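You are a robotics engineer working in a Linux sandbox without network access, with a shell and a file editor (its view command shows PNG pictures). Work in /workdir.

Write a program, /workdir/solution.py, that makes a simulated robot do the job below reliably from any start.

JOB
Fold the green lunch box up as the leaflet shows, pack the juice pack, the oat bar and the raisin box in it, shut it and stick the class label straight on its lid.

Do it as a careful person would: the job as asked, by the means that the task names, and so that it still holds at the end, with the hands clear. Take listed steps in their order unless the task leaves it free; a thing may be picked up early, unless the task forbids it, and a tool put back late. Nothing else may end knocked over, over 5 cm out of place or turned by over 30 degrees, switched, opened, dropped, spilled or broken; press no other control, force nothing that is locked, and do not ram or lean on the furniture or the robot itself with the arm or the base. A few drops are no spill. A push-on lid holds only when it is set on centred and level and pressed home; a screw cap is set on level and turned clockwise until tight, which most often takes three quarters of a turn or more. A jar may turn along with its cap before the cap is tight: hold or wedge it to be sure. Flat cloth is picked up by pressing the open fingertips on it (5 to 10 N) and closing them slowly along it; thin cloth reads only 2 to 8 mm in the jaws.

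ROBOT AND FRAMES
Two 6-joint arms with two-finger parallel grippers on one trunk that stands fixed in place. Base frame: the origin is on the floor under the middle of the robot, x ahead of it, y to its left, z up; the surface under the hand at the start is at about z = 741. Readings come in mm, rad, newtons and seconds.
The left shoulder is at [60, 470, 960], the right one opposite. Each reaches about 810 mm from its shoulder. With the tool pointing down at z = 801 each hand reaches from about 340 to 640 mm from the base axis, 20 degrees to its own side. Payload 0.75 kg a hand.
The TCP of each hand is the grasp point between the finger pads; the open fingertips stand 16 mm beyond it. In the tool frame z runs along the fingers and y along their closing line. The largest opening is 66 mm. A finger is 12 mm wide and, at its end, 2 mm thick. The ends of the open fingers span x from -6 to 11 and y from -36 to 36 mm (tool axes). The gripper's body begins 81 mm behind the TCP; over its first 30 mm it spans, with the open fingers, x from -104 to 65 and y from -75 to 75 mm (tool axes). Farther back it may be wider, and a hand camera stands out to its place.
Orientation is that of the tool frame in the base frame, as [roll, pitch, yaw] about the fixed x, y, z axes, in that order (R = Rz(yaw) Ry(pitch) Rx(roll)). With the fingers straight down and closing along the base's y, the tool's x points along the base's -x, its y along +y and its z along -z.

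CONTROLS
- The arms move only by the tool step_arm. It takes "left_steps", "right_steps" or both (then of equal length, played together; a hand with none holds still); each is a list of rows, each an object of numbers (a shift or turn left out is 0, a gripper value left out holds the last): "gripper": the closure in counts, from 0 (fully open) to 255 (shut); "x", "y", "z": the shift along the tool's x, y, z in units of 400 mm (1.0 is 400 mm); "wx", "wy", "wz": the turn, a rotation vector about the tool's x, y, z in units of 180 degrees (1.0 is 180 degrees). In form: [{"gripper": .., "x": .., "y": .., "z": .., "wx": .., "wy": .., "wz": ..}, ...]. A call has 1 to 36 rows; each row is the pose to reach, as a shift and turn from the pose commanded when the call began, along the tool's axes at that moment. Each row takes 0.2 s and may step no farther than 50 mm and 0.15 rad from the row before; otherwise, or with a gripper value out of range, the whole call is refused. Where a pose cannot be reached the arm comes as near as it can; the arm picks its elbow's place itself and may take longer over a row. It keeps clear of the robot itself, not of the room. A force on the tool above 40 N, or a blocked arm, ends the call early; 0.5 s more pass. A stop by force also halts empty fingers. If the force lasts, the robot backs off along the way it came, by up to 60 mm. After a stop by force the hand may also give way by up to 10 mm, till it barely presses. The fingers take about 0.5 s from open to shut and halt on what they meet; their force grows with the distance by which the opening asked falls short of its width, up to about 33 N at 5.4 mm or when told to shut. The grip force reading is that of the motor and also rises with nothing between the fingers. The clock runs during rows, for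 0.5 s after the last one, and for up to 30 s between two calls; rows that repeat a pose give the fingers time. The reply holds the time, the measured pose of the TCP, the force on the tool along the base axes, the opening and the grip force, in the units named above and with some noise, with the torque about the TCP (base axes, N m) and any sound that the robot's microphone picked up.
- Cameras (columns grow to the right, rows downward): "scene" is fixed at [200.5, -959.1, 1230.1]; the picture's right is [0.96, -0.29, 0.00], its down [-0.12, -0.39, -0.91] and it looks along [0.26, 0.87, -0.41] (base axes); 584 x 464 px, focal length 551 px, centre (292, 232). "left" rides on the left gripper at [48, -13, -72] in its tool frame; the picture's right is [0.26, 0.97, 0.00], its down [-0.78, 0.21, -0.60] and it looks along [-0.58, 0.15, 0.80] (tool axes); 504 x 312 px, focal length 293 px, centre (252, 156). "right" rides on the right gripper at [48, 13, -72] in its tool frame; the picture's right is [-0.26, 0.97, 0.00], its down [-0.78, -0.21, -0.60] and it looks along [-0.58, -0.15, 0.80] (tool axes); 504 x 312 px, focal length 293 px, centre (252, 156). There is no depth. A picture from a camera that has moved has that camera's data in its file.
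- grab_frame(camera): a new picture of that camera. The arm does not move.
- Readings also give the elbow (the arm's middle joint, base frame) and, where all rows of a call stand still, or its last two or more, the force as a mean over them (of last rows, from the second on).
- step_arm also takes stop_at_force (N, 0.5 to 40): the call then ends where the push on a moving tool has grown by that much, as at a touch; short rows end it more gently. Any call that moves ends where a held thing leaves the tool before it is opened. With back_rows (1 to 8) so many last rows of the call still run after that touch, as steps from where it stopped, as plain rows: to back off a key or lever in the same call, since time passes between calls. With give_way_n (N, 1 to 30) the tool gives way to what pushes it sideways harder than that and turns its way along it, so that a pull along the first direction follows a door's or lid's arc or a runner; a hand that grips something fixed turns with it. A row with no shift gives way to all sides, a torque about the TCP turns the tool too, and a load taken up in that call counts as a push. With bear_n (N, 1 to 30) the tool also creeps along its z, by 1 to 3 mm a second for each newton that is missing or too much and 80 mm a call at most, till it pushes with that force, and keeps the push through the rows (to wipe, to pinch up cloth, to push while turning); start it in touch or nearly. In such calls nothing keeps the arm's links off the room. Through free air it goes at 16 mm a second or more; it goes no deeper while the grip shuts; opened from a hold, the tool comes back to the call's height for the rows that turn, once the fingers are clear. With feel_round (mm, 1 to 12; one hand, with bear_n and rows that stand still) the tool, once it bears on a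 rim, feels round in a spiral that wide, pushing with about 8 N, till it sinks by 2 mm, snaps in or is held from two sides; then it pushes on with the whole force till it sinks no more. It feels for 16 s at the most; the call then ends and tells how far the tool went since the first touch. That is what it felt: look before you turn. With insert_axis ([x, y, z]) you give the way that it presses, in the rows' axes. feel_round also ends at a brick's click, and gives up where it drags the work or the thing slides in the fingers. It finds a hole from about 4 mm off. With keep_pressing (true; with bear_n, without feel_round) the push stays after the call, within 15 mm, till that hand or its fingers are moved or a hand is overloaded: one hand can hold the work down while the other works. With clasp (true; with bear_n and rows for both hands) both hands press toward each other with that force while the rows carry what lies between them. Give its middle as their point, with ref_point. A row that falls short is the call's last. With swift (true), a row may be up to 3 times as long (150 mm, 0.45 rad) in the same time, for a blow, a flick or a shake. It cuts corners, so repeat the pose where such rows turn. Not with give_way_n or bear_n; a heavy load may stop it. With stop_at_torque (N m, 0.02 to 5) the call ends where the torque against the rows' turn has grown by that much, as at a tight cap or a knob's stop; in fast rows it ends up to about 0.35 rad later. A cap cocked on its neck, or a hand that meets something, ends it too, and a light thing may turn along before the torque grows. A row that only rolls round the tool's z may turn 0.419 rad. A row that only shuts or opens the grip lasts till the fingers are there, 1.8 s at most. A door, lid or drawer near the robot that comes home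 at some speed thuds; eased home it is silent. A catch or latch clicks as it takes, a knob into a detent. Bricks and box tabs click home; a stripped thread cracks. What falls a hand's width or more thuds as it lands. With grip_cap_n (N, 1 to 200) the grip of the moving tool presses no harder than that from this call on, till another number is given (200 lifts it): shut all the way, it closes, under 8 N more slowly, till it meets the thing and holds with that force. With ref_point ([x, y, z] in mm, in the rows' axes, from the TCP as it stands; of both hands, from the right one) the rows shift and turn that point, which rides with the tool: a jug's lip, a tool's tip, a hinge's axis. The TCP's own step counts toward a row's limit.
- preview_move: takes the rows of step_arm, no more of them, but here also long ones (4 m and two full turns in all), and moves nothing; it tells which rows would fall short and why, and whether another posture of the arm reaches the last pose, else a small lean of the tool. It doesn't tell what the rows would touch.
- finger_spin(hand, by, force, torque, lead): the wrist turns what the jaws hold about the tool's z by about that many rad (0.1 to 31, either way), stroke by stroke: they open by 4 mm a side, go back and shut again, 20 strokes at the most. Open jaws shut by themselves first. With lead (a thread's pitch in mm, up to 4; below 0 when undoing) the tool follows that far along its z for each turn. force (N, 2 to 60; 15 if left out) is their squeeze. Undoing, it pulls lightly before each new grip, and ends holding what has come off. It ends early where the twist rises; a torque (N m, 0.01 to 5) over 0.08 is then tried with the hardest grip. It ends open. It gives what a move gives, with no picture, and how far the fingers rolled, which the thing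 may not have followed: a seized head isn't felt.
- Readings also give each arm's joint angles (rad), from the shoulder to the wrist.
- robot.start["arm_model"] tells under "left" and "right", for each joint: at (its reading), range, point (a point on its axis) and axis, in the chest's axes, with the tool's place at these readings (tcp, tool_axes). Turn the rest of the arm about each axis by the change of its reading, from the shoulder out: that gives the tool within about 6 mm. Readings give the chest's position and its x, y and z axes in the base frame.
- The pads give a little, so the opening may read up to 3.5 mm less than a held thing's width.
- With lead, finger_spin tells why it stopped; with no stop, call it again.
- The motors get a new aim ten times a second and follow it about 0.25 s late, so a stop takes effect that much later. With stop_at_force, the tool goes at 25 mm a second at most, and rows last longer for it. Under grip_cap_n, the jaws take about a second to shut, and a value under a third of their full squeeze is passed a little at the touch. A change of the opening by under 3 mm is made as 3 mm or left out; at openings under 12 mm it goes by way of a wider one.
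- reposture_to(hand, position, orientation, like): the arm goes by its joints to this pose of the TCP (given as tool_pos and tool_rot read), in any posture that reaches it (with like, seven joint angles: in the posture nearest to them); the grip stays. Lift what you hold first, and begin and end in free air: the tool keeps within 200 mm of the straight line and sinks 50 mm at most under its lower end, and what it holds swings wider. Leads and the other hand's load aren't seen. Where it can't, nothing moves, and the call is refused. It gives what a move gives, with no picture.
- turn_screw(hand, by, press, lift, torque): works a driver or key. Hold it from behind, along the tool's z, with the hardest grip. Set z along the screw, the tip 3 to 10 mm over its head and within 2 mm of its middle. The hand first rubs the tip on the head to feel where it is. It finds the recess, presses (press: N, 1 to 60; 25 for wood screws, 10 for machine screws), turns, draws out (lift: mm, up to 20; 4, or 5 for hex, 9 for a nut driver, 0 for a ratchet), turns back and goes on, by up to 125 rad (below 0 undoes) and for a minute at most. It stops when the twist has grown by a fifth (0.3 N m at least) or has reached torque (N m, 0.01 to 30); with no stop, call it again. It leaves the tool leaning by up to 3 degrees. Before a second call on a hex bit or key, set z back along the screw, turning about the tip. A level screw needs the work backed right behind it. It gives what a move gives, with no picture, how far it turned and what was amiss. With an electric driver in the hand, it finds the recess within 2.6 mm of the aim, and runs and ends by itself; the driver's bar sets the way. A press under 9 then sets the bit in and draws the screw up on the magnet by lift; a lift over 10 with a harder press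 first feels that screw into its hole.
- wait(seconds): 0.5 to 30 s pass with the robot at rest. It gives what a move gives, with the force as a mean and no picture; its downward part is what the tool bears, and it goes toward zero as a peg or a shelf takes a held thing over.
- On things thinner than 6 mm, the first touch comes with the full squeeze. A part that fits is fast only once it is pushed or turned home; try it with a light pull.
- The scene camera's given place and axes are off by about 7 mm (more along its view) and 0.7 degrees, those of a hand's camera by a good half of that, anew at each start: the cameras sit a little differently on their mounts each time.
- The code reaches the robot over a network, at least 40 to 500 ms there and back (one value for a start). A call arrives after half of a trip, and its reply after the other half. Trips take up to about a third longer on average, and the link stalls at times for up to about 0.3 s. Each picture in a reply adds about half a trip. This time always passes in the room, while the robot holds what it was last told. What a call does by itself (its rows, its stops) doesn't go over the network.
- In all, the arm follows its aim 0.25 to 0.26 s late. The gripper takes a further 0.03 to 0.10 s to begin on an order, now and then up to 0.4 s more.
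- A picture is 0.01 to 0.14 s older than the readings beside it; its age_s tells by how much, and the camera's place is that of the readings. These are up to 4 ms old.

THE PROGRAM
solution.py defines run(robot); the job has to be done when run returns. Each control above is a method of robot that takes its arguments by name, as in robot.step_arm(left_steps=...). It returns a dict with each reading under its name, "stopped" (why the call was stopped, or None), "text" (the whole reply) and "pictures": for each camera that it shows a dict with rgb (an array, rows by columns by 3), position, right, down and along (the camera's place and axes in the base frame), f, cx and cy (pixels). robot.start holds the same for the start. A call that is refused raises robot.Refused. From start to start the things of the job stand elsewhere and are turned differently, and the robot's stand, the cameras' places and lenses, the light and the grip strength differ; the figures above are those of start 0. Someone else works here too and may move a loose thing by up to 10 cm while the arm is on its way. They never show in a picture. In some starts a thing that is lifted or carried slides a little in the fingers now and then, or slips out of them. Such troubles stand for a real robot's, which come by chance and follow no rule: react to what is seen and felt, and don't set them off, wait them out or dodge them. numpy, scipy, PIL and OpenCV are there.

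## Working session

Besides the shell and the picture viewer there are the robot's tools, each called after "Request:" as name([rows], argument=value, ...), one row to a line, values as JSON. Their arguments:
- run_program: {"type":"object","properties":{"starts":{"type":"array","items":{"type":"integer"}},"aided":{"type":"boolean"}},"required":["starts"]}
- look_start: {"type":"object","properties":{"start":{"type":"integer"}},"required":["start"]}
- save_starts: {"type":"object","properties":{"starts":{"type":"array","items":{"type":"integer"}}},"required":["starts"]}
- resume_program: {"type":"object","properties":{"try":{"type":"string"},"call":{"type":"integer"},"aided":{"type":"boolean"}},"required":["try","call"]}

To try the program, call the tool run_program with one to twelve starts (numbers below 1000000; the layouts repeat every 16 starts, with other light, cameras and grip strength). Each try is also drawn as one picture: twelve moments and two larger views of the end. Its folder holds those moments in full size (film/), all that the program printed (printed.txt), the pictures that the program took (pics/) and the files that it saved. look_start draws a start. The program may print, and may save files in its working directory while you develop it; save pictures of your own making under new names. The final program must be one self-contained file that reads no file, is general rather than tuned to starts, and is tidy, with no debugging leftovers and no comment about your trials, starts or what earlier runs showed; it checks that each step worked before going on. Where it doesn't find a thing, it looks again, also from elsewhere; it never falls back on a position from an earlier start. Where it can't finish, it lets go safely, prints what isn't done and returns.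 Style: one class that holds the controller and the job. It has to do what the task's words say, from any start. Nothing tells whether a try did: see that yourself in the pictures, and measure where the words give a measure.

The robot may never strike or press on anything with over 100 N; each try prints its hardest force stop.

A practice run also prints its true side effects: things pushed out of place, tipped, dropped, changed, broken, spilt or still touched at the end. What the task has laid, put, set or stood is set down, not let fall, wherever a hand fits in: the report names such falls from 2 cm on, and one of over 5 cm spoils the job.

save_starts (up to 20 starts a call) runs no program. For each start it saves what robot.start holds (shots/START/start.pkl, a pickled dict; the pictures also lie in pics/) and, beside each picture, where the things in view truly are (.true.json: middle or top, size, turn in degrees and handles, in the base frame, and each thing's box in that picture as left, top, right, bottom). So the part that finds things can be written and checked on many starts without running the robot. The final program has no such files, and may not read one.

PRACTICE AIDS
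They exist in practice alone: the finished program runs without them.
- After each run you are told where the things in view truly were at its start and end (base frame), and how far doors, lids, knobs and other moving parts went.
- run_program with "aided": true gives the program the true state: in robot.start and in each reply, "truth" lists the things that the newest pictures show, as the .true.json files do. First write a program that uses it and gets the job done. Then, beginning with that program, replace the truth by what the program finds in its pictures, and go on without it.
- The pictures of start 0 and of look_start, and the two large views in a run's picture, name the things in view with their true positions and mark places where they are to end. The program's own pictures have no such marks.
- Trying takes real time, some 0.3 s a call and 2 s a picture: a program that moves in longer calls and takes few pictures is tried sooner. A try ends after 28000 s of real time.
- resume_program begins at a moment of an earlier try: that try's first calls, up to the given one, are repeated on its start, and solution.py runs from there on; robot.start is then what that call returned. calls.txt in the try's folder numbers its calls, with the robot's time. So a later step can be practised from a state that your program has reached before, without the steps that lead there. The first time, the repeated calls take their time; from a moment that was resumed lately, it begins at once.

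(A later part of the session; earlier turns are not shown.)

```bash
cd /workdir && bash dev/o.sh
```

```text
# 053_start12
start 207 w8.0 box [-2.  6.] 0 1 fr=81.0 ba=-0.0 lfe=89.9 lbe=15.0 lo=90.4 lt=59.3 li=120.3 [0. 1. 4.]
lean75 10 210 w8.0 box [2. 2.] -1 15 fr=81.0 ba=2.6 lfe=89.9 lbe=15.0 lo=90.4 lt=59.4 li=120.2 [-0.  2.  6.]
lean60 20 213 w8.0 box [-1. -1.] -2 29 fr=81.1 ba=4.6 lfe=89.9 lbe=24.1 lo=90.4 lt=59.4 li=120.2 [0. 2. 3.]
lean50 25 216 w8.0 box [-8. -3.] -2 38 fr=81.1 ba=5.6 lfe=89.9 lbe=29.7 lo=90.4 lt=59.4 li=120.2 [0. 3. 3.]
wait 219 w8.0 box [-9. -4.] -2 38 fr=81.1 ba=5.6 lfe=89.9 lbe=29.7 lo=90.4 lt=59.5 li=120.1 [-0.  2.  4.]
wait 222 w8.0 box [-10.  -3.] -2 38 fr=81.1 ba=5.6 lfe=89.9 lbe=29.6 lo=90.4 lt=59.6 li=120.0 [0. 2. 4.]
lean58 25 225 w8.0 box [-4. -4.] -2 31 fr=81.1 ba=5.6 lfe=89.9 lbe=26.2 lo=90.4 lt=59.8 li=119.8 [-0. -1. -4.]
lean66 25 228 w8.0 box [ 2. -2.] -1 23 fr=81.1 ba=4.7 lfe=89.9 lbe=21.7 lo=90.4 lt=60.4 li=119.3 [ 0. -0. -1.]
lean74 25 231 w8.0 box [ 4. -4.] -1 16 fr=81.1 ba=2.8 lfe=89.9 lbe=15.4 lo=90.4 lt=60.8 li=118.9 [1. 0. 2.]
lean82 25 234 w8.0 box [ 7. -3.] -1 9 fr=81.2 ba=1.2 lfe=89.9 lbe=15.4 lo=90.3 lt=61.5 li=118.2 [-1. -6. 17.]
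lean90 15 237 w8.0 box [2. 1.] 0 0 fr=81.2 ba=0.0 lfe=89.8 lbe=15.4 lo=90.3 lt=61.4 li=118.3 [ 2. -2.  2.]
lean100 8 240 w9.8 box [0. 5.] -1 1 fr=81.5 ba=0.0 lfe=90.0 lbe=15.4 lo=90.5 lt=65.7 li=114.2 [-1.  1.  2.]
lean106 8 243 w14.0 box [1. 5.] -1 1 fr=81.7 ba=0.0 lfe=90.0 lbe=15.4 lo=90.5 lt=68.1 li=111.9 [-4. -4.  9.]
back 246 w8.0 box [-2.  5.] 0 1 fr=81.7 ba=-0.0 lfe=89.9 lbe=15.4 lo=90.4 lt=58.1 li=121.4 [ 5.  6. -5.]
open 249 w66.0 box [1. 3.] 1 0 fr=77.8 ba=-0.0 lfe=77.0 lbe=15.2 lo=51.3 lt=42.1 li=72.3 [ 1.  0. -4.]
== MARK end 249 t 465.6 cpu 2
```

```bash
cd /workdir && cat /tmp/t.py - > /tmp/a.py <<E
def test(j):
    def at(p,l,w,f=0): return j.across('left outer',-6,-1,0,j.footing())(vec(*p),l,w,f)
    def z(): return 'z%.0f'%(apply(inv(j.footing())@j.tool(),TIP)[2])
    st(j,'start')
    for i in range(6):
        mv(j,[at((-5,18),90,14)],dwell=1); st(j,'ease',cam=False)
        mv(j,[at((-3,18),90,0)],dwell=2)
        mv(j,[at((-3,18),102,0)],swing=0.7,dwell=15,push=14); st(j,'lean'+z(),cam=False)
        mv(j,[at((-5,18),102,18)],dwell=1)
    mv(j,[at((-3.4,15),90,66),at((-3.4,130),90,66)],dwell=2); st(j,'open')
E
python dev/build.py 047 closed < /tmp/a.py; python dev/mock.py 12 | tail -3
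```

```text
resume 047_start12 205
open 246 w66.0 box [-2.  6.] 0 1 fr=81.0 ba=-0.0 lfe=89.9 lbe=15.0 lo=90.4 lt=59.3 li=120.3 [ 0.  1. -0.]
== MARK end 246 t 50.8 cpu 1
```

Request:
resume_program(try="047_start12", call=205, aided=true)

```text
start 12: the program ran to its end; ended at 479 s after 41 calls; force stops 0; side effects: none; picture: runs/054_start12/film.png
truly, at the start (base frame, mm): green lunch box middle [413.0, 209.0, 737.0], turned -55.0 degrees; juice pack middle [436.0, -248.0, 750.0], turned -49.0 degrees; green lunch box inside top [416.0, 212.0, 738.0], turned -55.0 degrees; oat bar middle [576.0, -106.0, 744.0], turned 146.0 degrees; raisin box middle [448.0, -85.0, 744.0], turned 93.0 degrees; class label middle [435.0, 546.0, 811.0], turned -91.0 degrees; green lunch box left back ear middle [410.0, 353.0, 737.0], turned to 0.0 degrees (shut 90.0, open 0.0); green lunch box back wall middle [480.0, 257.0, 737.0], turned to -0.0 degrees (shut 90.0, open 0.0); green lunch box left outer wall middle [339.0, 313.0, 737.0], turned to -0.0 degrees (shut 90.0, open 0.0); green lunch box left wall top middle [320.0, 340.0, 737.0], turned to 0.0 degrees (shut 90.0, open 0.0); green lunch box left lid wing middle [484.0, 393.0, 737.0], turned to 0.0 degrees (shut 90.0, open 0.0); green lunch box lid middle [547.0, 305.0, 737.0], turned to -0.0 degrees (shut 90.0, open 0.0); green lunch box right front ear middle [415.0, 65.0, 737.0], turned to -0.0 degrees (shut 90.0, open 0.0); green lunch box left inner wall middle [302.0, 365.0, 737.0], turned to 0.0 degrees (shut 90.0, open 0.0); green lunch box left front ear middle [277.0, 259.0, 737.0], turned to -0.0 degrees (shut 90.0, open 0.0); green lunch box front wall middle [345.0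, 161.0, 737.0], turned to 0.0 degrees (shut 90.0, open 0.0)
truly, at the end (base frame, mm): green lunch box middle [380.0, 201.0, 737.0], turned -85.0 degrees; juice pack middle [436.0, -248.0, 750.0], turned -49.0 degrees; green lunch box inside top [384.0, 201.0, 738.0], turned -85.0 degrees; oat bar middle [576.0, -106.0, 744.0], turned 146.0 degrees; raisin box middle [448.0, -85.0, 744.0], turned 93.0 degrees; class label middle [435.0, 546.0, 811.0], turned -91.0 degrees; green lunch box left wall top middle [372.0, 295.0, 795.0], turned to 92.7 degrees (shut 90.0, open 0.0); green lunch box left outer wall middle [372.0, 299.0, 766.0], turned to 89.5 degrees (shut 90.0, open 0.0); green lunch box left inner wall middle [372.0, 292.0, 766.0], turned to 86.6 degrees (shut 90.0, open 0.0); green lunch box front wall middle [325.0, 196.0, 766.0], turned to 87.9 degrees (shut 90.0, open 0.0); green lunch box left back ear middle [451.0, 325.0, 743.0], turned to 15.0 degrees (shut 90.0, open 0.0); green lunch box back wall middle [463.0, 208.0, 737.0], turned to 0.0 degrees (shut 90.0, open 0.0); green lunch box left lid wing middle [535.0, 322.0, 737.0], turned to 1.2 degrees (shut 90.0, open 0.0); green lunch box right front ear middle [335.0, 78.0, 764.0], turned to -1.2 degrees (shut 90.0, open 0.0); green lunch box lid middle [544.0, 214.0, 737.0], turned to 0.0 degrees (shut 90.0, open 0.0); green lunch box right outer wall middle [391.0, 74.0, 737.0], turned to 0.2 degrees (shut 90.0, open 0.0)
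truly, parts that move: green lunch box left back ear turns from 90 (shut) to 0 (open) degrees: 0 at the start, 0 to 15 on the way, 15 at the end; green lunch box back wall turns from 90 (shut) to 0 (open) degrees: -0 at the start, -0 to 0.1 on the way, 0 at the end; green lunch box left outer wall turns from 90 (shut) to 0 (open) degrees: -0 at the start, -0 to 90.5 on the way, 89.5 at the end; green lunch box left wall top turns from 90 (shut) to 0 (open) degrees: 0 at the start, 0 to 94 on the way, 92.7 at the end; green lunch box left lid wing turns from 90 (shut) to 0 (open) degrees: 0 at the start, 0 to 1.3 on the way, 1.2 at the end; green lunch box lid turns from 90 (shut) to 0 (open) degrees: -0 at the start, -0 to 0.1 on the way, 0 at the end; green lunch box right front ear turns from 90 (shut) to 0 (open) degrees: -0 at the start, -1.2 to -0 on the way, -1.2 at the end; green lunch box left inner wall turns from 90 (shut) to 0 (open) degrees: 0 at the start, 0 to 120.3 on the way, 86.6 at the end
```

```bash
cd /workdir && bash dev/o.sh
```

```text
# 054_start12
start 207 w8.0 box [-2.  6.] 0 1 fr=81.0 ba=-0.0 lfe=89.9 lbe=15.0 lo=90.4 lt=59.3 li=120.3 [0. 1. 4.]
ease 209 w14.0 box [-2.  5.] 0 1 fr=81.1 ba=0.0 lfe=89.5 lbe=15.0 lo=89.8 lt=60.0 li=112.7 [-1.  0. -6.]
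leanz22 212 w11.5 box [0. 7.] 0 0 fr=82.0 ba=0.1 lfe=90.0 lbe=15.0 lo=90.5 lt=73.9 li=106.4 [-3. -2.  8.]
ease 215 w13.5 box [2. 7.] 0 0 fr=82.1 ba=-0.0 lfe=90.0 lbe=15.0 lo=89.8 lt=69.8 li=109.1 [ 5.  6. -4.]
  ! 217 heard: click, click
leanz24 218 w11.5 box [1. 7.] 0 0 fr=83.0 ba=0.0 lfe=90.0 lbe=15.0 lo=90.5 lt=80.5 li=100.0 [-2.  0. 16.]
ease 221 w14.5 box [4. 8.] 0 0 fr=87.1 ba=0.0 lfe=90.0 lbe=15.0 lo=89.6 lt=79.1 li=100.1 [ 4.  6. -4.]
leanz24 224 w11.2 box [3. 9.] 0 0 fr=87.4 ba=0.0 lfe=90.0 lbe=15.0 lo=90.5 lt=86.1 li=94.5 [ 1.  2. 15.]
ease 227 w14.2 box [4. 9.] 0 0 fr=87.5 ba=0.0 lfe=90.0 lbe=15.0 lo=89.5 lt=84.7 li=94.6 [ 4.  5. -4.]
leanz24 230 w11.5 box [ 2. 10.] 0 0 fr=87.8 ba=0.0 lfe=90.0 lbe=15.0 lo=90.5 lt=92.9 li=87.6 [-4. -1. 13.]
ease 233 w14.5 box [ 4. 10.] 0 0 fr=87.8 ba=0.0 lfe=90.0 lbe=15.0 lo=89.5 lt=91.6 li=87.7 [ 4.  6. -4.]
leanz25 236 w11.2 box [ 2. 12.] 0 0 fr=87.8 ba=0.0 lfe=90.0 lbe=15.0 lo=90.5 lt=93.9 li=86.6 [-1.  1. 17.]
ease 239 w14.2 box [ 3. 13.] 0 0 fr=87.8 ba=0.0 lfe=90.0 lbe=15.0 lo=89.5 lt=92.6 li=86.7 [ 4.  6. -5.]
leanz25 242 w11.2 box [ 0. 15.] 0 0 fr=87.9 ba=0.0 lfe=90.0 lbe=15.0 lo=90.5 lt=94.0 li=86.6 [-2.  1. 14.]
open 246 w66.0 box [ 1. 15.] 0 0 fr=87.9 ba=0.0 lfe=90.0 lbe=15.0 lo=89.5 lt=92.7 li=86.6 [-0. -0. -5.]
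== MARK end 246 t 478.2 cpu 2
```

```bash
cd /workdir && cat > /tmp/e.py <<'E'
import sys; sys.path.insert(0,'/workdir/dev')
from ed import *
sub('60','(82, curl - 95, 13, 0), (85, 72, 13, 25), (88, 78, 14, 100))','(88, 17, 15, 0), (85, curl - 105, 20, 0), (85, 60, 25, 25), (85, 60, 35, 100))')
sub('60','curl=168','curl=152')
sub('60','[pushing((88, 78, 14), 78, 5), pushing((88, 80, 14), 104, 5), pushing((89, 81, 15), 104, 62)]','[pushing((85, 60, 35), 78, 5), pushing((85, 60, 37), 104, 5), pushing((86, 61, 40), 104, 62)]')
sub('60','[pushing((90, 85, 27), 96), pushing((90, 85, 40), 90), pushing((90, 85, 55), 90), pushing((90, 85, 71), 90)]','[pushing((88, 62, 50), 96), pushing((90, 65, 60), 90), pushing((90, 70, 70), 90), pushing((90, 78, 78), 90)]')
put('60','''
    def lid_legs(self, side, peak, flip, lean):
        """Takes the lid by a wing and leans it forward, which sets the back wall upright and bends the lid's crease."""
        x, wing = SIDES[side], f'{side} wing'
        keys = (self.angle('back'), self.angle('lid')), (90, 10), *[(92, peak)] * 2, (80, self.spring_back(peak) - 4)
        poses = [self.pose_of(wing, {'back': back, 'lid': lid}) for back, lid in through(*keys)]
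        return self.grip_legs(wing, (125 * x, 199), 90 - x * lean, flip, poses, depth=24)
''')
E
python /tmp/e.py; cat >> /tmp/t.py <<'E'
def pump(j,side,n,y=-6):
    V=j.variant; x=SIDES[side]
    def at(p,l,w,f=0): return j.across(side+' outer',-x*V['y'],V['flip'],x*V['pitch'],j.footing())(vec(*p),l,w,f)
    for i in range(n):
        mv(j,[at((-5,18),90,14)],dwell=1); st(j,'ease',side,cam=False)
        mv(j,[at((-3,18),90,0)],dwell=2)
        mv(j,[at((-3,18),102,0)],swing=0.7,dwell=10,push=14); st(j,'lean',side,cam=False)
        mv(j,[at((-5,18),102,18)],dwell=1)
E
cat /tmp/t.py - > /tmp/a.py <<E
def test(j):
    j.cheat=True; j.angles()
    V=choices(side=list(SIDES),peak=(45,),flip=(1,-1),lean=(20,40,60))
    if MOCK: j.why(j.lid_legs,V,j.carried_by('back'))
    j.lead(j.begin(j.lid_legs,V,j.carried_by('back'))); j.state=j.bent({'back':76,'lid':14}); j.review([(['back'],55,95),(['lid'],0,40)]); j.angles()
    setfront(j,88); j.mark('set')
    roll(j,'left',choices(pitch=(0,12,-12,24),flip=(-1,1),y=(-6,-14)))
E
python dev/build.py 040 creased < /tmp/a.py; python dev/mock.py 12 | cut -c1-150
```

```text
resume 040_start12 169
START 12 cpu 70 pics 38
   now fr=62 ba=53 lfe=81 lbe=77 lo=57 lw=-10
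    -180     -90      0        90   now r 479 yaw -69
260 +...+##++..++#+..++#################
310 ++..+##+....+##+.+##################
360 #+.+###......##+.####+..#######+++##
410 ##++##+......+##+#####..#######+.###
460 ######........########.+###++##+.###
510 #####.........+#######++##+..+##+###
560 ####+..........#######+##+....+#####
610 ####............########+......#####
660 ###.............+######+........####
begin 172 slide_legs [] left ('front', (-35, -112.7), -65, np.float64(63.713289672750896)) 1
slid [ 0. 90. 45.] to [370.3 195.3 286.5] {'handle': ('front', (-35, -112.7), -65, np.float64(63.713289672750896)), 'flip': 1}
begin 180 lid_legs [] left left 45 1 40
   now fr=62 ba=53 lfe=81 lbe=77 lo=57 lw=-10
begin 190 slide_legs [] left ('front', (35, -112.7), -90, 88) 1
   now fr=62 ba=53 lfe=81 lbe=77 lo=57 lw=-10
== MARK set 197 t 41.0 cpu 5
0 -1 -6 {'lid': -18, 'flap': -18, 'left wing': -17}
0 -1 -14 {'lid': -16, 'flap': -16, 'left wing': -16}
12 -1 -6 {'lid': -4, 'flap': -4, 'right wing': -3}
12 -1 -14 {'front': 0}
-12 -1 -6 {'lid': -9, 'flap': -10, 'left wing': -9, 'right wing': -3}
-12 -1 -14 {'lid': -15, 'flap': -15, 'left wing': -14}
-12 1 -6 {'lid': -6, 'flap': -4, 'left wing': -7}
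24 -1 -6 {'front': -6}
-12 1 -14 {'lid': 0, 'flap': 0, 'left wing': 0}
24 -1 -14 {'front': -9}
24 1 -6 {'front': -6}
24 1 -14 {'front': -9}
    -180     -90      0        90   now r 414 yaw -32
260 ++.................+################
310 ...................+#############+..
360 ..................+############.....
410 ..................+++#########......
460 ......................+#####+.......
510 .........................+#.........
begin 199 slide_legs [] left ('front', (35, -112.7), -90, np.float64(88.0)) 1
slid [ 0.  0. 90.] to [370.3 195.3 376.5] {'handle': ('front', (35, -112.7), -90, np.float64(88.0)), 'flip': 1}
begin 207 side_legs ['left'] left 12 1 -6
== MARK ready 207 t 54.0 cpu 70
grip 211 w2.2 box [-24. -85.] -135 0 fr=61.5 ba=53.2 lfe=81.3 lbe=77.1 lo=56.8 lt=1.0 li=0.8 [ 1. -0. -0.]
curl 214 w2.2 box [-24. -85.] -135 0 fr=61.5 ba=53.2 lfe=81.3 lbe=77.1 lo=56.8 lt=1.0 li=0.8 [ 1. -0. -0.]
slack 217 w12.4 box [-24. -85.] -135 0 fr=61.5 ba=53.2 lfe=81.3 lbe=77.1 lo=56.8 lt=1.0 li=0.8 [ 1. -0. -0.]
slack 220 w26.7 box [-24. -85.] -135 0 fr=61.5 ba=53.2 lfe=81.3 lbe=77.1 lo=56.8 lt=1.0 li=0.8 [ 1. -0. -0.]
swap 223 w62.0 box [-24. -85.] -135 0 fr=61.5 ba=53.2 lfe=81.3 lbe=77.1 lo=56.8 lt=1.0 li=0.8 [ 1. -0. -0.]
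push 226 w54.7 box [-24. -85.] -135 0 fr=61.5 ba=53.2 lfe=81.3 lbe=77.1 lo=56.8 lt=1.0 li=0.8 [ 1. -0. -0.]
push 229 w50.1 box [-24. -85.] -135 0 fr=61.5 ba=53.2 lfe=81.3 lbe=77.1 lo=56.8 lt=1.0 li=0.8 [ 1. -0. -0.]
push 232 w42.8 box [-24. -85.] -135 0 fr=61.5 ba=53.2 lfe=81.3 lbe=77.1 lo=56.8 lt=1.0 li=0.8 [ 1. -0. -0.]
push 235 w32.9 box [-24. -85.] -135 0 fr=61.5 ba=53.2 lfe=81.3 lbe=77.1 lo=56.8 lt=1.0 li=0.8 [ 1. -0. -0.]
squeeze 238 w2.2 box [-24. -85.] -135 0 fr=61.5 ba=53.2 lfe=81.3 lbe=77.1 lo=56.8 lt=1.0 li=0.8 [ 1. -0. -0.]
== MARK squeezed 238 t 71.2 cpu 70
leave 241 w36.0 box [-24. -85.] -135 0 fr=61.5 ba=53.2 lfe=81.3 lbe=77.1 lo=56.8 lt=1.0 li=0.8 [ 1. -0. -0.]
== MARK end 241 t 72.2 cpu 70
```

```bash
cd /workdir && cat /tmp/t.py - > /tmp/a.py <<E
def test(j):
    for pk in (12,35):
        V=choices(side=list(SIDES),peak=(pk,),flip=(1,-1),lean=(20,40,60)); j.why(j.lid_legs,V,j.carried_by('back'))
    j.state=j.bent({'back':82,'front':80})
    for c in (138,128):
      for f in (1,-1):
        print(c,f); j.why(partial(j.side_legs,'left'),choices(pitch=(0,10,20) if f>0 else (20,28),flip=(f,),y=(0,),curl=(c,)),j.carried_by('left outer'))
E
python dev/build.py 040 creased < /tmp/a.py; python dev/mock.py 12 | cut -c1-150
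```

```text
resume 040_start12 169
START 12 cpu 2 pics 0
    -180     -90      0        90   now r 479 yaw -69
260 +++####++..++####++#################
310 ++#####+....+#####++###############+
360 #######......#####################+#
410 ######+......+#######+##############
460 ######........########.+#######+.###
510 #####.........+#######++########+###
560 ####+..........#######+#############
610 ####............##########+..#######
660 ###.............+########+....######
    -180     -90      0        90   now r 479 yaw -69
260 +..+###++..++##+.++#################
310 #+.+###+....+##+++##################
360 ##++###......###+####+++############
410 ##+###+......+########..#######+.###
460 ######........########.+#######+.###
510 #####.........+#######++###..###+###
560 ####+..........#######+###...+######
610 ####............#########.....+#####
660 ###.............+#######.......+####
138 1
    -180     -90      0        90   now r 479 yaw -69
260 ##+................+################
310 .++................+#############+..
360 .................++############+....
410 .................+############......
460 .................+..+++#####+.......
510 ........................++#+........
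138 -1
28 -1 0 138 {'front': -1}
    -180     -90      0        90   now r 479 yaw -69
360 .......++.....+..+..................
410 ......+++++.+++.....................
460 .......###+++++.....................
510 ........######+.....................
560 .........###+.......................
610 ..........+.........................
128 1
    -180     -90      0        90   now r 479 yaw -69
260 ##+................+################
310 .++................+#############+..
360 .................++############+....
410 .................+############......
460 .................+..+++#####+.......
510 ........................++#+........
128 -1
28 -1 0 128 {'front': -1}
    -180     -90      0        90   now r 479 yaw -69
360 .......++.....+..+..................
410 ......+++++.+++.....................
460 .......###+++++.....................
510 ........######+.....................
560 .........###+.......................
610 ..........+.........................
== MARK end 169 t 0.0 cpu 2
```

```bash
cd /workdir && cat > /tmp/e.py <<'E'
import sys; sys.path.insert(0,'/workdir/dev')
from ed import *
put('60','''
    def lid_legs(self, side, peak, flip, lean):
        """Takes the lid by a wing and leans it forward, which sets the back wall upright and bends the lid's crease."""
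        x, wing = SIDES[side], f'{side} wing'
        keys = (80, self.angle('lid') + 4), (90, 10), *[(92, peak)] * 2, (80, max(self.spring_back(peak) - 4, 0))
        poses = [self.pose_of(wing, {'back': back, 'lid': lid}) for back, lid in through(*keys)]
        return self.grip_legs(wing, (125 * x, 199), 90 - x * lean, flip, poses, depth=24)

    def side_legs(self, side, flip, pitch, y, curl=140):
        """Curls a side wall up by its edge, changes over to one fingertip on its back and pushes it down inside."""
        names = [f'{side} {part}' for part in ('outer', 'top', 'inner')]
        x, inner = SIDES[side], names[-1]
        keys = through((66, 4, 4, 0), (88, 17, 15, 0), (85, curl - 102, 17, 0), (85, 56, 24, 165 - curl), (85, 60, 35, 100))
        legs = self.grip_legs(inner, (221 * x, y), 90 - x * (90 + pitch), flip,
                              [self.pose_of(inner, dict(zip(names, key))) for key in keys], keys[:, 3], depth=16)
        at = self.across(names[0], -x * y, flip, x * pitch, self.footing())

        def pushing(angles, lean, opening=None):
            pose = inv(self.footing()) @ self.pose_of(inner, dict(zip(names, angles)))
            spot = apply(pose, vec(207 * x, 0, 0)) - self.panels[names[0]].pivot
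            return at(vec(x * spot[0], spot[2]), lean, opening or min(58 * cos(angles[0]) + 7 - x * spot[0], OPEN), INNER)

        del legs['leave']
        legs['swap'] = [pushing((85, 60, 35), 78, 5), pushing((85, 60, 37), 104, 5), pushing((86, 61, 40), 104, 62)]
        legs['push'] = [pushing((88, 62, 50), 96), pushing((90, 65, 60), 90), pushing((90, 70, 70), 90), pushing((90, 78, 78), 90)]
        legs['squeeze'] = [at(vec(-3.4, 18), 90, 0)]
        legs['leave'] = [at(vec(-3.4, height), 90, 36) for height in (18, 110)]
        return legs
''')
s=open('/tmp/t.py').read()
s=s.replace(",('leave',L['leave'],{})]:","]:").replace('''        if tag=="squeeze": j.mark("squeezed")\n''','''    j.mark("squeezed")
    for i in range(8):
        if j.width()<10: break
        j.reply=j.robot.wait(seconds=5); st(j,'wait',side,cam=False)
    j.mark('closed')
    if j.width()<10: pump(j,side,4)
    mv(j,L['leave']); st(j,'left',side)
''').replace("mv(j,way,**o); st(j,tag,side)","mv(j,way,**o); st(j,tag,side,cam=False)")
open('/tmp/t.py','w').write(s)
E
python /tmp/e.py
cat /tmp/t.py - > /tmp/a.py <<E
def test(j):
    j.cheat=True; j.angles()
    V=choices(side=list(SIDES),peak=(12,),flip=(1,-1),lean=(20,40,60))
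    if MOCK: j.why(j.lid_legs,V,j.carried_by('back'))
    j.lead(j.begin(j.lid_legs,V,j.carried_by('back'))); j.state=j.bent({'back':72,'lid':0}); j.review([(['back'],55,95)]); j.angles()
    setfront(j,86); j.state=j.bent({'front':78}); j.mark('set')
    roll(j,'left',choices(pitch=(22,),flip=(-1,1),y=(0,)))
E
python dev/build.py 040 creased < /tmp/a.py; python dev/mock.py 12 | cut -c1-150 | grep -v box
```

```text
resume 040_start12 169
START 12 cpu 3 pics 34
   now fr=62 ba=53 lfe=81 lbe=77 lo=57 lw=-10
    -180     -90      0        90   now r 479 yaw -69
260 ####################################
310 ####################################
360 ####################################
410 ########+..##########+###########+##
460 #######.....+########+###########+##
510 ######.......########++#############
560 #####+........######################
610 ####+..........###########+..#######
660 ####...........+#########+....######
begin 172 slide_legs [] left ('front', (-35, -112.7), -65, np.float64(63.713289672750896)) 1
slid [ 0.  0. 15.] to [370.3 105.3 256.5] {'handle': ('front', (-35, -112.7), -65, np.float64(63.713289672750896)), 'flip': 1}
begin 180 lid_legs [] left left 12 1 20
   now fr=62 ba=53 lfe=81 lbe=77 lo=57 lw=-10
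begin 190 slide_legs [] left ('front', (-35, -112.7), -90, 86) 1
   now fr=62 ba=53 lfe=81 lbe=77 lo=57 lw=-10
== MARK set 197 t 36.8 cpu 3
    -180     -90      0        90   now r 479 yaw -54
260 ##+...............++################
310 ##++...........++++#################
360 +#+.............###############+....
410 ........++......+###########+.......
460 ......++#+++++++##++...+++#.........
510 ......+######++++...................
560 ........#####+......................
610 .........#++........................
begin 199 side_legs ['left'] left 22 -1 0
== MARK ready 199 t 40.0 cpu 3
== MARK squeezed 221 t 55.4 cpu 3
== MARK closed 221 t 55.4 cpu 3
== MARK end 248 t 85.8 cpu 3
```

Request:
resume_program(try="040_start12", call=169, aided=true)

```text
start 12: the program ran to its end; ended at 465 s after 79 calls; force stops 0; side effects: none; picture: runs/055_start12/film.png
truly, at the start (base frame, mm): green lunch box middle [413.0, 209.0, 737.0], turned -55.0 degrees; juice pack middle [436.0, -248.0, 750.0], turned -49.0 degrees; green lunch box inside top [416.0, 212.0, 738.0], turned -55.0 degrees; oat bar middle [576.0, -106.0, 744.0], turned 146.0 degrees; raisin box middle [448.0, -85.0, 744.0], turned 93.0 degrees; class label middle [435.0, 546.0, 811.0], turned -91.0 degrees; green lunch box left back ear middle [410.0, 353.0, 737.0], turned to 0.0 degrees (shut 90.0, open 0.0); green lunch box back wall middle [480.0, 257.0, 737.0], turned to -0.0 degrees (shut 90.0, open 0.0); green lunch box left outer wall middle [339.0, 313.0, 737.0], turned to -0.0 degrees (shut 90.0, open 0.0); green lunch box left wall top middle [320.0, 340.0, 737.0], turned to 0.0 degrees (shut 90.0, open 0.0); green lunch box left lid wing middle [484.0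, 393.0, 737.0], turned to 0.0 degrees (shut 90.0, open 0.0); green lunch box lid middle [547.0, 305.0, 737.0], turned to -0.0 degrees (shut 90.0, open 0.0); green lunch box right front ear middle [415.0, 65.0, 737.0], turned to -0.0 degrees (shut 90.0, open 0.0); green lunch box left inner wall middle [302.0, 365.0, 737.0], turned to 0.0 degrees (shut 90.0, open 0.0); green lunch box left front ear middle [277.0, 259.0, 737.0], turned to -0.0 degrees (shut 90.0, open 0.0); green lunch box front wall middle [345.0, 161.0, 737.0], turned to 0.0 degrees (shut 90.0, open 0.0)
truly, at the end (base frame, mm): green lunch box middle [380.0, 183.0, 743.0], turned -103.0 degrees; juice pack middle [436.0, -248.0, 750.0], turned -49.0 degrees; green lunch box inside top [384.0, 182.0, 744.0], turned -103.0 degrees; oat bar middle [576.0, -106.0, 744.0], turned 146.0 degrees; raisin box middle [448.0, -86.0, 744.0], turned 96.0 degrees; class label middle [435.0, 546.0, 811.0], turned -91.0 degrees; green lunch box left inner wall middle [398.0, 227.0, 811.0], turned to 3.0 degrees (shut 90.0, open 0.0); green lunch box left wall top middle [403.0, 255.0, 799.0], turned to 44.8 degrees (shut 90.0, open 0.0); green lunch box left outer wall middle [403.0, 268.0, 770.0], turned to 109.4 degrees (shut 90.0, open 0.0); green lunch box front wall middle [302.0, 201.0, 760.0], turned to 15.5 degrees (shut 90.0, open 0.0); green lunch box left front ear middle [334.0, 301.0, 779.0], turned to 65.8 degrees (shut 90.0, open 0.0); green lunch box back wall middle [461.0, 164.0, 739.0], turned to 10.2 degrees (shut 90.0, open 0.0); green lunch box left back ear middle [480.0, 262.0, 762.0], turned to 79.9 degrees (shut 90.0, open 0.0); green lunch box right outer wall middle [352.0, 58.0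, 743.0], turned to 0.0 degrees (shut 90.0, open 0.0); green lunch box right front ear middle [276.0, 85.0, 759.0], turned to 0.0 degrees (shut 90.0, open 0.0); green lunch box lid middle [540.0, 146.0, 745.0], turned to 0.3 degrees (shut 90.0, open 0.0)
truly, parts that move: green lunch box left back ear turns from 90 (shut) to 0 (open) degrees: 0 at the start, -5.4 to 157.1 on the way, 79.9 at the end; green lunch box back wall turns from 90 (shut) to 0 (open) degrees: -0 at the start, -0 to 139.2 on the way, 10.2 at the end; green lunch box left outer wall turns from 90 (shut) to 0 (open) degrees: -0 at the start, -0 to 143.4 on the way, 109.4 at the end; green lunch box left wall top turns from 90 (shut) to 0 (open) degrees: 0 at the start, 0 to 80.4 on the way, 44.8 at the end; green lunch box left lid wing turns from 90 (shut) to 0 (open) degrees: 0 at the start, -26.1 to 1.4 on the way, -4.7 at the end; green lunch box lid turns from 90 (shut) to 0 (open) degrees: -0 at the start, -4.6 to 3.7 on the way, 0.3 at the end; green lunch box right front ear turns from 90 (shut) to 0 (open) degrees: -0 at the start, -4.4 to 0.3 on the way, 0 at the end; green lunch box left inner wall turns from 90 (shut) to 0 (open) degrees: 0 at the start, -16.6 to 42 on the way, 3 at the end
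```

```bash
cd /workdir && bash dev/o.sh
```

```text
# 055_start12
   now fr=62 ba=53 lfe=81 lbe=77 lo=57 lw=-10
begin 172 slide_legs [] left ('front', (-35, -112.7), -65, np.float64(63.713289672750896)) 1
slid [ 0.  0. 15.] to [370.3 105.3 256.5] {'handle': ('front', (-35, -112.7), -65, np.float64(63.713289672750896)), 'flip': 1}
begin 180 lid_legs [] left left 12 1 20
   now fr=64 ba=70 lfe=81 lbe=77 lo=52 lw=-10
begin 190 slide_legs [] left ('front', (-35, -112.7), -90, 86) 1
   now fr=78 ba=68 lfe=81 lbe=77 lo=52 lw=-10
== MARK set 197 t 385.6 cpu 4
begin 199 side_legs ['left'] left 22 -1 0
== MARK ready 199 t 391.1 cpu 5
grip 203 w1.8 box [-5.  2.] 0 0 fr=77.4 ba=67.6 lfe=82.3 lbe=78.4 lo=66.1 lt=3.9 li=3.7 [-1.  0. -6.]
curl 205 w1.8 box [-6.  0.] 0 0 fr=76.5 ba=66.6 lfe=90.7 lbe=91.8 lo=90.6 lt=19.7 li=29.1 [-6. -5.  2.]
slack 207 w13.0 box [-5.  1.] 0 0 fr=76.4 ba=66.6 lfe=96.7 lbe=96.9 lo=91.8 lt=37.8 li=30.0 [-6. -4.  6.]
slack 209 w26.8 box [-3.  2.] 0 0 fr=76.4 ba=66.6 lfe=99.5 lbe=101.7 lo=92.4 lt=54.3 li=32.6 [ 4.  6. -2.]
swap 211 w62.0 box [-9. -3.] 1 0 fr=76.4 ba=66.0 lfe=90.2 lbe=93.8 lo=87.7 lt=64.1 li=33.7 [ 7.  6. -2.]
push 213 w55.0 box [-10.  -3.] 0 0 fr=76.4 ba=66.2 lfe=94.5 lbe=97.6 lo=89.9 lt=60.2 li=41.9 [4. 3. 3.]
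push 215 w50.2 box [-8.  2.] -1 0 fr=73.8 ba=66.0 lfe=138.9 lbe=119.7 lo=99.7 lt=54.3 li=31.2 [ 3. -1. 30.]
push 217 w42.2 box [-8.  2.] -1 0 fr=65.5 ba=61.9 lfe=148.5 lbe=141.9 lo=107.1 lt=49.1 li=28.1 [ 3. -3. 34.]
push 219 w31.5 box [-8.  2.] -1 0 fr=48.6 ba=47.9 lfe=158.5 lbe=157.0 lo=120.0 lt=41.1 li=23.4 [ 6. -4. 35.]
squeeze 221 w4.8 box [-8.  2.] -1 0 fr=33.8 ba=32.7 lfe=149.3 lbe=147.7 lo=128.0 lt=50.1 li=19.8 [13.  3. 19.]
== MARK squeezed 221 t 418.5 cpu 6
== MARK closed 221 t 418.5 cpu 6
ease 223 w12.8 box [-19.   2.] -1 0 fr=31.4 ba=30.1 lfe=148.9 lbe=147.5 lo=130.8 lt=51.0 li=19.4 [ 2. -5. 26.]
lean 226 w0.0 box [-29.  -0.] -1 0 fr=6.4 ba=4.4 lfe=143.5 lbe=142.8 lo=141.5 lt=60.1 li=10.0 [ 5.  3. 27.]
ease 229 w13.5 box [-42.  -4.] -1 0 fr=3.9 ba=3.2 lfe=114.1 lbe=86.4 lo=142.0 lt=55.2 li=13.9 [ 3. -2. 15.]
lean 232 w0.0 box [-46.  -2.] -1 0 fr=0.0 ba=0.3 lfe=88.9 lbe=86.3 lo=143.4 lt=80.4 li=-16.6 [ 3.  6. 26.]
ease 235 w14.2 box [-54.  -3.] -1 0 fr=1.2 ba=1.3 lfe=88.7 lbe=86.2 lo=142.5 lt=72.0 li=-5.6 [ 2. -1. 12.]
lean 238 w0.0 box [-50.  -2.] -1 0 fr=0.5 ba=1.5 lfe=88.6 lbe=86.1 lo=142.7 lt=80.0 li=-14.7 [ 3.  3. 24.]
ease 241 w14.0 box [-58.  -5.] -1 0 fr=2.1 ba=1.7 lfe=88.6 lbe=86.1 lo=141.9 lt=71.8 li=-3.9 [ 2. -1. 11.]
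lean 244 w0.0 box [-60.  -5.] -1 0 fr=7.6 ba=4.7 lfe=88.6 lbe=86.1 lo=140.3 lt=79.1 li=-8.8 [-2. -1. 21.]
left 248 w36.5 box [-81.  -7.] -2 7 fr=15.5 ba=10.2 lfe=66.6 lbe=80.7 lo=110.1 lt=44.9 li=3.0 [-0.  1. -5.]
== MARK end 248 t 464.6 cpu 6
```

```bash
cd /workdir && cat > /tmp/e.py <<'E'
import sys; sys.path.insert(0,'/workdir/dev')
from ed import *
sub('60','keys[:, 3], depth=16)','keys[:, 3], depth=22)')
sub('60','''        def pushing(angles, lean, opening=None):
            pose = inv(self.footing()) @ self.pose_of(inner, dict(zip(names, angles)))
            spot = apply(pose, vec(207 * x, 0, 0)) - self.panels[names[0]].pivot
            return at(vec(x * spot[0], spot[2]), lean, opening or min(58 * cos(angles[0]) + 7 - x * spot[0], OPEN), INNER)
''','''        def pushing(slope, out, lean, opening=None):
            tip = vec(-3, 62.5) + polar(out, 180 + slope)
            return at(tip, lean, opening or 4 - tip[0], INNER)
''')
sub('60','[pushing((85, 60, 35), 78, 5), pushing((85, 60, 37), 104, 5), pushing((86, 61, 40), 104, 62)]','[pushing(0, 38, 78, 5), pushing(2, 38, 104, 5), pushing(7, 38, 104, OPEN), pushing(12, 38, 78, OPEN)]')
sub('60','[pushing((88, 62, 50), 96), pushing((90, 65, 60), 90), pushing((90, 70, 70), 90), pushing((90, 78, 78), 90)]','[pushing(22, 42, 84), pushing(38, 44, 90), pushing(55, 45, 90)]')
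s=open('/tmp/t.py').read()
s=s.replace("L['swap'],dict(stride=10)","L['swap'],dict(stride=6)").replace("if j.width()<10: pump","if 7<j.width()<10: pump")
open('/tmp/t.py','w').write(s)
E
python /tmp/e.py
cat /tmp/t.py - > /tmp/a.py <<E
def test(j):
    j.cheat=True; j.state=j.bent({'back':68})
    roll(j,'left',choices(pitch=(22,),flip=(-1,1),y=(0,)))
E
python dev/build.py 055 set < /tmp/a.py; python dev/mock.py 12 | cut -c1-150 | grep -E "begin|slid|rror"
```

```text
resume 055_start12 197
begin 199 side_legs ['left'] left 22 -1 0
```

Request:
resume_program(try="055_start12", call=197, aided=true)

```text
start 12: the program ran to its end; ended at 472 s after 41 calls; force stops 0; side effects: lunch box left side is still touched; lunch box left inner is still touched; lunch box front is still touched; picture: runs/056_start12/film.png
truly, at the start (base frame, mm): green lunch box middle [413.0, 209.0, 737.0], turned -55.0 degrees; juice pack middle [436.0, -248.0, 750.0], turned -49.0 degrees; green lunch box inside top [416.0, 212.0, 738.0], turned -55.0 degrees; oat bar middle [576.0, -106.0, 744.0], turned 146.0 degrees; raisin box middle [448.0, -85.0, 744.0], turned 93.0 degrees; class label middle [435.0, 546.0, 811.0], turned -91.0 degrees; green lunch box left back ear middle [410.0, 353.0, 737.0], turned to 0.0 degrees (shut 90.0, open 0.0); green lunch box back wall middle [480.0, 257.0, 737.0], turned to -0.0 degrees (shut 90.0, open 0.0); green lunch box left outer wall middle [339.0, 313.0, 737.0], turned to -0.0 degrees (shut 90.0, open 0.0); green lunch box left wall top middle [320.0, 340.0, 737.0], turned to 0.0 degrees (shut 90.0, open 0.0); green lunch box left lid wing middle [484.0, 393.0, 737.0], turned to 0.0 degrees (shut 90.0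, open 0.0); green lunch box lid middle [547.0, 305.0, 737.0], turned to -0.0 degrees (shut 90.0, open 0.0); green lunch box right front ear middle [415.0, 65.0, 737.0], turned to -0.0 degrees (shut 90.0, open 0.0); green lunch box left inner wall middle [302.0, 365.0, 737.0], turned to 0.0 degrees (shut 90.0, open 0.0); green lunch box left front ear middle [277.0, 259.0, 737.0], turned to -0.0 degrees (shut 90.0, open 0.0); green lunch box front wall middle [345.0, 161.0, 737.0], turned to 0.0 degrees (shut 90.0, open 0.0)
truly, at the end (base frame, mm): green lunch box middle [330.0, 139.0, 806.0], turned -113.0 degrees; juice pack middle [436.0, -248.0, 750.0], turned -49.0 degrees; green lunch box inside top [334.0, 138.0, 804.0], turned -113.0 degrees; oat bar middle [576.0, -106.0, 744.0], turned 146.0 degrees; raisin box middle [448.0, -86.0, 744.0], turned 96.0 degrees; class label middle [435.0, 546.0, 811.0], turned -91.0 degrees; green lunch box left inner wall middle [385.0, 188.0, 852.0], turned to 95.9 degrees (shut 90.0, open 0.0); green lunch box left front ear middle [359.0, 217.0, 874.0], turned to 88.9 degrees (shut 90.0, open 0.0); green lunch box left back ear middle [417.0, 204.0, 820.0], turned to 88.6 degrees (shut 90.0, open 0.0); green lunch box front wall middle [303.0, 137.0, 868.0], turned to 75.0 degrees (shut 90.0, open 0.0); green lunch box back wall middle [392.0, 118.0, 780.0], turned to 67.5 degrees (shut 90.0, open 0.0); green lunch box left lid wing middle [502.0, 180.0, 829.0], turned to -9.6 degrees (shut 90.0, open 0.0); green lunch box lid middle [458.0, 83.0, 811.0], turned to -0.2 degrees (shut 90.0, open 0.0); green lunch box tuck flap middle [522.0, 49.0, 841.0], turned to 0.0 degrees (shut 90.0, open 0.0); green lunch box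 right front ear middle [256.0, 31.0, 844.0], turned to -1.2 degrees (shut 90.0, open 0.0); green lunch box right back ear middle [345.0, 12.0, 756.0], turned to -1.2 degrees (shut 90.0, open 0.0)
truly, parts that move: green lunch box left back ear turns from 90 (shut) to 0 (open) degrees: 0 at the start, 0 to 104 on the way, 88.6 at the end; green lunch box back wall turns from 90 (shut) to 0 (open) degrees: -0 at the start, -0 to 78 on the way, 67.5 at the end; green lunch box left outer wall turns from 90 (shut) to 0 (open) degrees: -0 at the start, -0 to 93 on the way, 88.1 at the end; green lunch box left wall top turns from 90 (shut) to 0 (open) degrees: 0 at the start, 0 to 64.2 on the way, 36 at the end; green lunch box left lid wing turns from 90 (shut) to 0 (open) degrees: 0 at the start, -12 to 0 on the way, -9.6 at the end; green lunch box lid turns from 90 (shut) to 0 (open) degrees: -0 at the start, -0.8 to 3.7 on the way, -0.2 at the end; green lunch box right front ear turns from 90 (shut) to 0 (open) degrees: -0 at the start, -1.2 to -0 on the way, -1.2 at the end; green lunch box left inner wall turns from 90 (shut) to 0 (open) degrees: 0 at the start, 0 to 111.3 on the way, 95.9 at the end
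```

```bash
cd /workdir && bash dev/o.sh
```

```text
# 056_start12
begin 199 side_legs ['left'] left 22 -1 0
== MARK ready 199 t 391.2 cpu 1
grip 203 w1.8 box [-5.  1.] 0 0 fr=77.4 ba=67.7 lfe=82.2 lbe=78.3 lo=66.0 lt=3.8 li=3.6 [ 0. -0. -7.]
curl 205 w1.8 box [-6.  0.] 0 0 fr=76.5 ba=66.6 lfe=91.2 lbe=92.1 lo=90.7 lt=20.0 li=28.4 [-6. -5.  2.]
slack 207 w15.8 box [-4.  1.] 0 0 fr=76.4 ba=66.6 lfe=99.7 lbe=98.4 lo=92.5 lt=37.6 li=27.5 [-5. -4.  6.]
slack 209 w33.0 box [-2.  2.] 0 0 fr=76.4 ba=66.5 lfe=101.9 lbe=104.0 lo=93.0 lt=57.6 li=28.9 [ 4.  5. -0.]
swap 211 w66.0 box [ 0. -5.] 1 0 fr=76.3 ba=65.5 lfe=88.2 lbe=89.6 lo=86.0 lt=64.2 li=36.5 [ 4.  5. -0.]
push 213 w46.0 box [-6. -6.] 1 0 fr=76.3 ba=65.7 lfe=92.5 lbe=94.9 lo=89.5 lt=55.9 li=57.7 [-3. -3.  3.]
push 215 w42.0 box [-6. -6.] 1 0 fr=76.3 ba=65.7 lfe=94.3 lbe=95.5 lo=90.8 lt=48.8 li=78.8 [-3. -5.  5.]
push 217 w32.8 box [-4. -4.] 1 0 fr=76.3 ba=65.5 lfe=91.8 lbe=92.4 lo=90.2 lt=39.7 li=100.8 [-2. -5. 16.]
squeeze 219 w29.0 box [-4. -4.] 1 0 fr=76.3 ba=65.7 lfe=89.2 lbe=89.1 lo=89.1 lt=34.1 li=110.4 [-0. -9. 29.]
== MARK squeezed 219 t 421.0 cpu 1
wait 221 w29.0 box [-4. -4.] 1 0 fr=76.3 ba=66.1 lfe=89.2 lbe=89.1 lo=89.2 lt=33.8 li=110.6 [-1. -8. 27.]
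wait 223 w29.0 box [-4. -4.] 1 0 fr=76.3 ba=66.6 lfe=89.3 lbe=89.1 lo=89.2 lt=33.8 li=110.5 [-1. -8. 27.]
wait 225 w29.0 box [-4. -4.] 1 0 fr=76.3 ba=67.1 lfe=89.3 lbe=89.1 lo=89.2 lt=33.8 li=110.4 [-0. -7. 26.]
wait 227 w29.2 box [-3. -4.] 1 0 fr=76.3 ba=67.6 lfe=89.3 lbe=89.1 lo=89.2 lt=33.7 li=110.3 [-2. -7. 27.]
wait 229 w29.5 box [-3. -4.] 1 0 fr=76.3 ba=67.7 lfe=89.3 lbe=89.1 lo=89.3 lt=32.3 li=111.0 [-2. -8. 29.]
wait 231 w29.5 box [-3. -3.] 1 0 fr=76.3 ba=67.7 lfe=89.3 lbe=89.1 lo=89.2 lt=32.1 li=111.2 [-2. -7. 25.]
wait 233 w29.5 box [-3. -3.] 0 0 fr=76.3 ba=67.7 lfe=89.3 lbe=89.2 lo=89.3 lt=31.8 li=111.3 [-2. -6. 25.]
wait 235 w29.5 box [-3. -3.] 0 0 fr=76.3 ba=67.7 lfe=89.3 lbe=89.1 lo=89.2 lt=31.9 li=111.3 [-2. -7. 24.]
== MARK closed 235 t 469.4 cpu 2
left 238 w35.8 box [-28. -48.] -12 46 fr=75.0 ba=67.5 lfe=88.9 lbe=88.6 lo=88.1 lt=36.0 li=96.0 [ 0.  0. -5.]
== MARK end 238 t 471.5 cpu 2
```

```bash
cd /workdir && ls runs/056_start12/pics | tail -5 && ls runs/056_start12/film | head -20 && python - <<E
from PIL import Image
ims=[Image.open(f'runs/056_start12/pics/{n}_scene.png').crop((190,130,400,340)).resize((630,630),Image.LANCZOS) for n in (213,235)]
W=Image.new('RGB',(1260,630)); [W.paste(i,(630*k,0)) for k,i in enumerate(ims)]; W.save('/tmp/m.png')
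E
```

```text
272_scene.png
274_scene.json
274_scene.png
275_left.json
275_left.png
00_328s.png
01_366s.png
02_387s.png
03_400s.png
04_407s.png
05_415s.png
06_421s.png
07_433s.png
08_445s.png
09_457s.png
10_470s.png
11_472s.pngTraceback (most recent call last):
  File "<stdin>", line 2, in <module>
    fp = builtins.open(filename, "rb")
FileNotFoundError: [Errno 2] No such file or directory: 'runs/056_start12/pics/213_scene.png'
```

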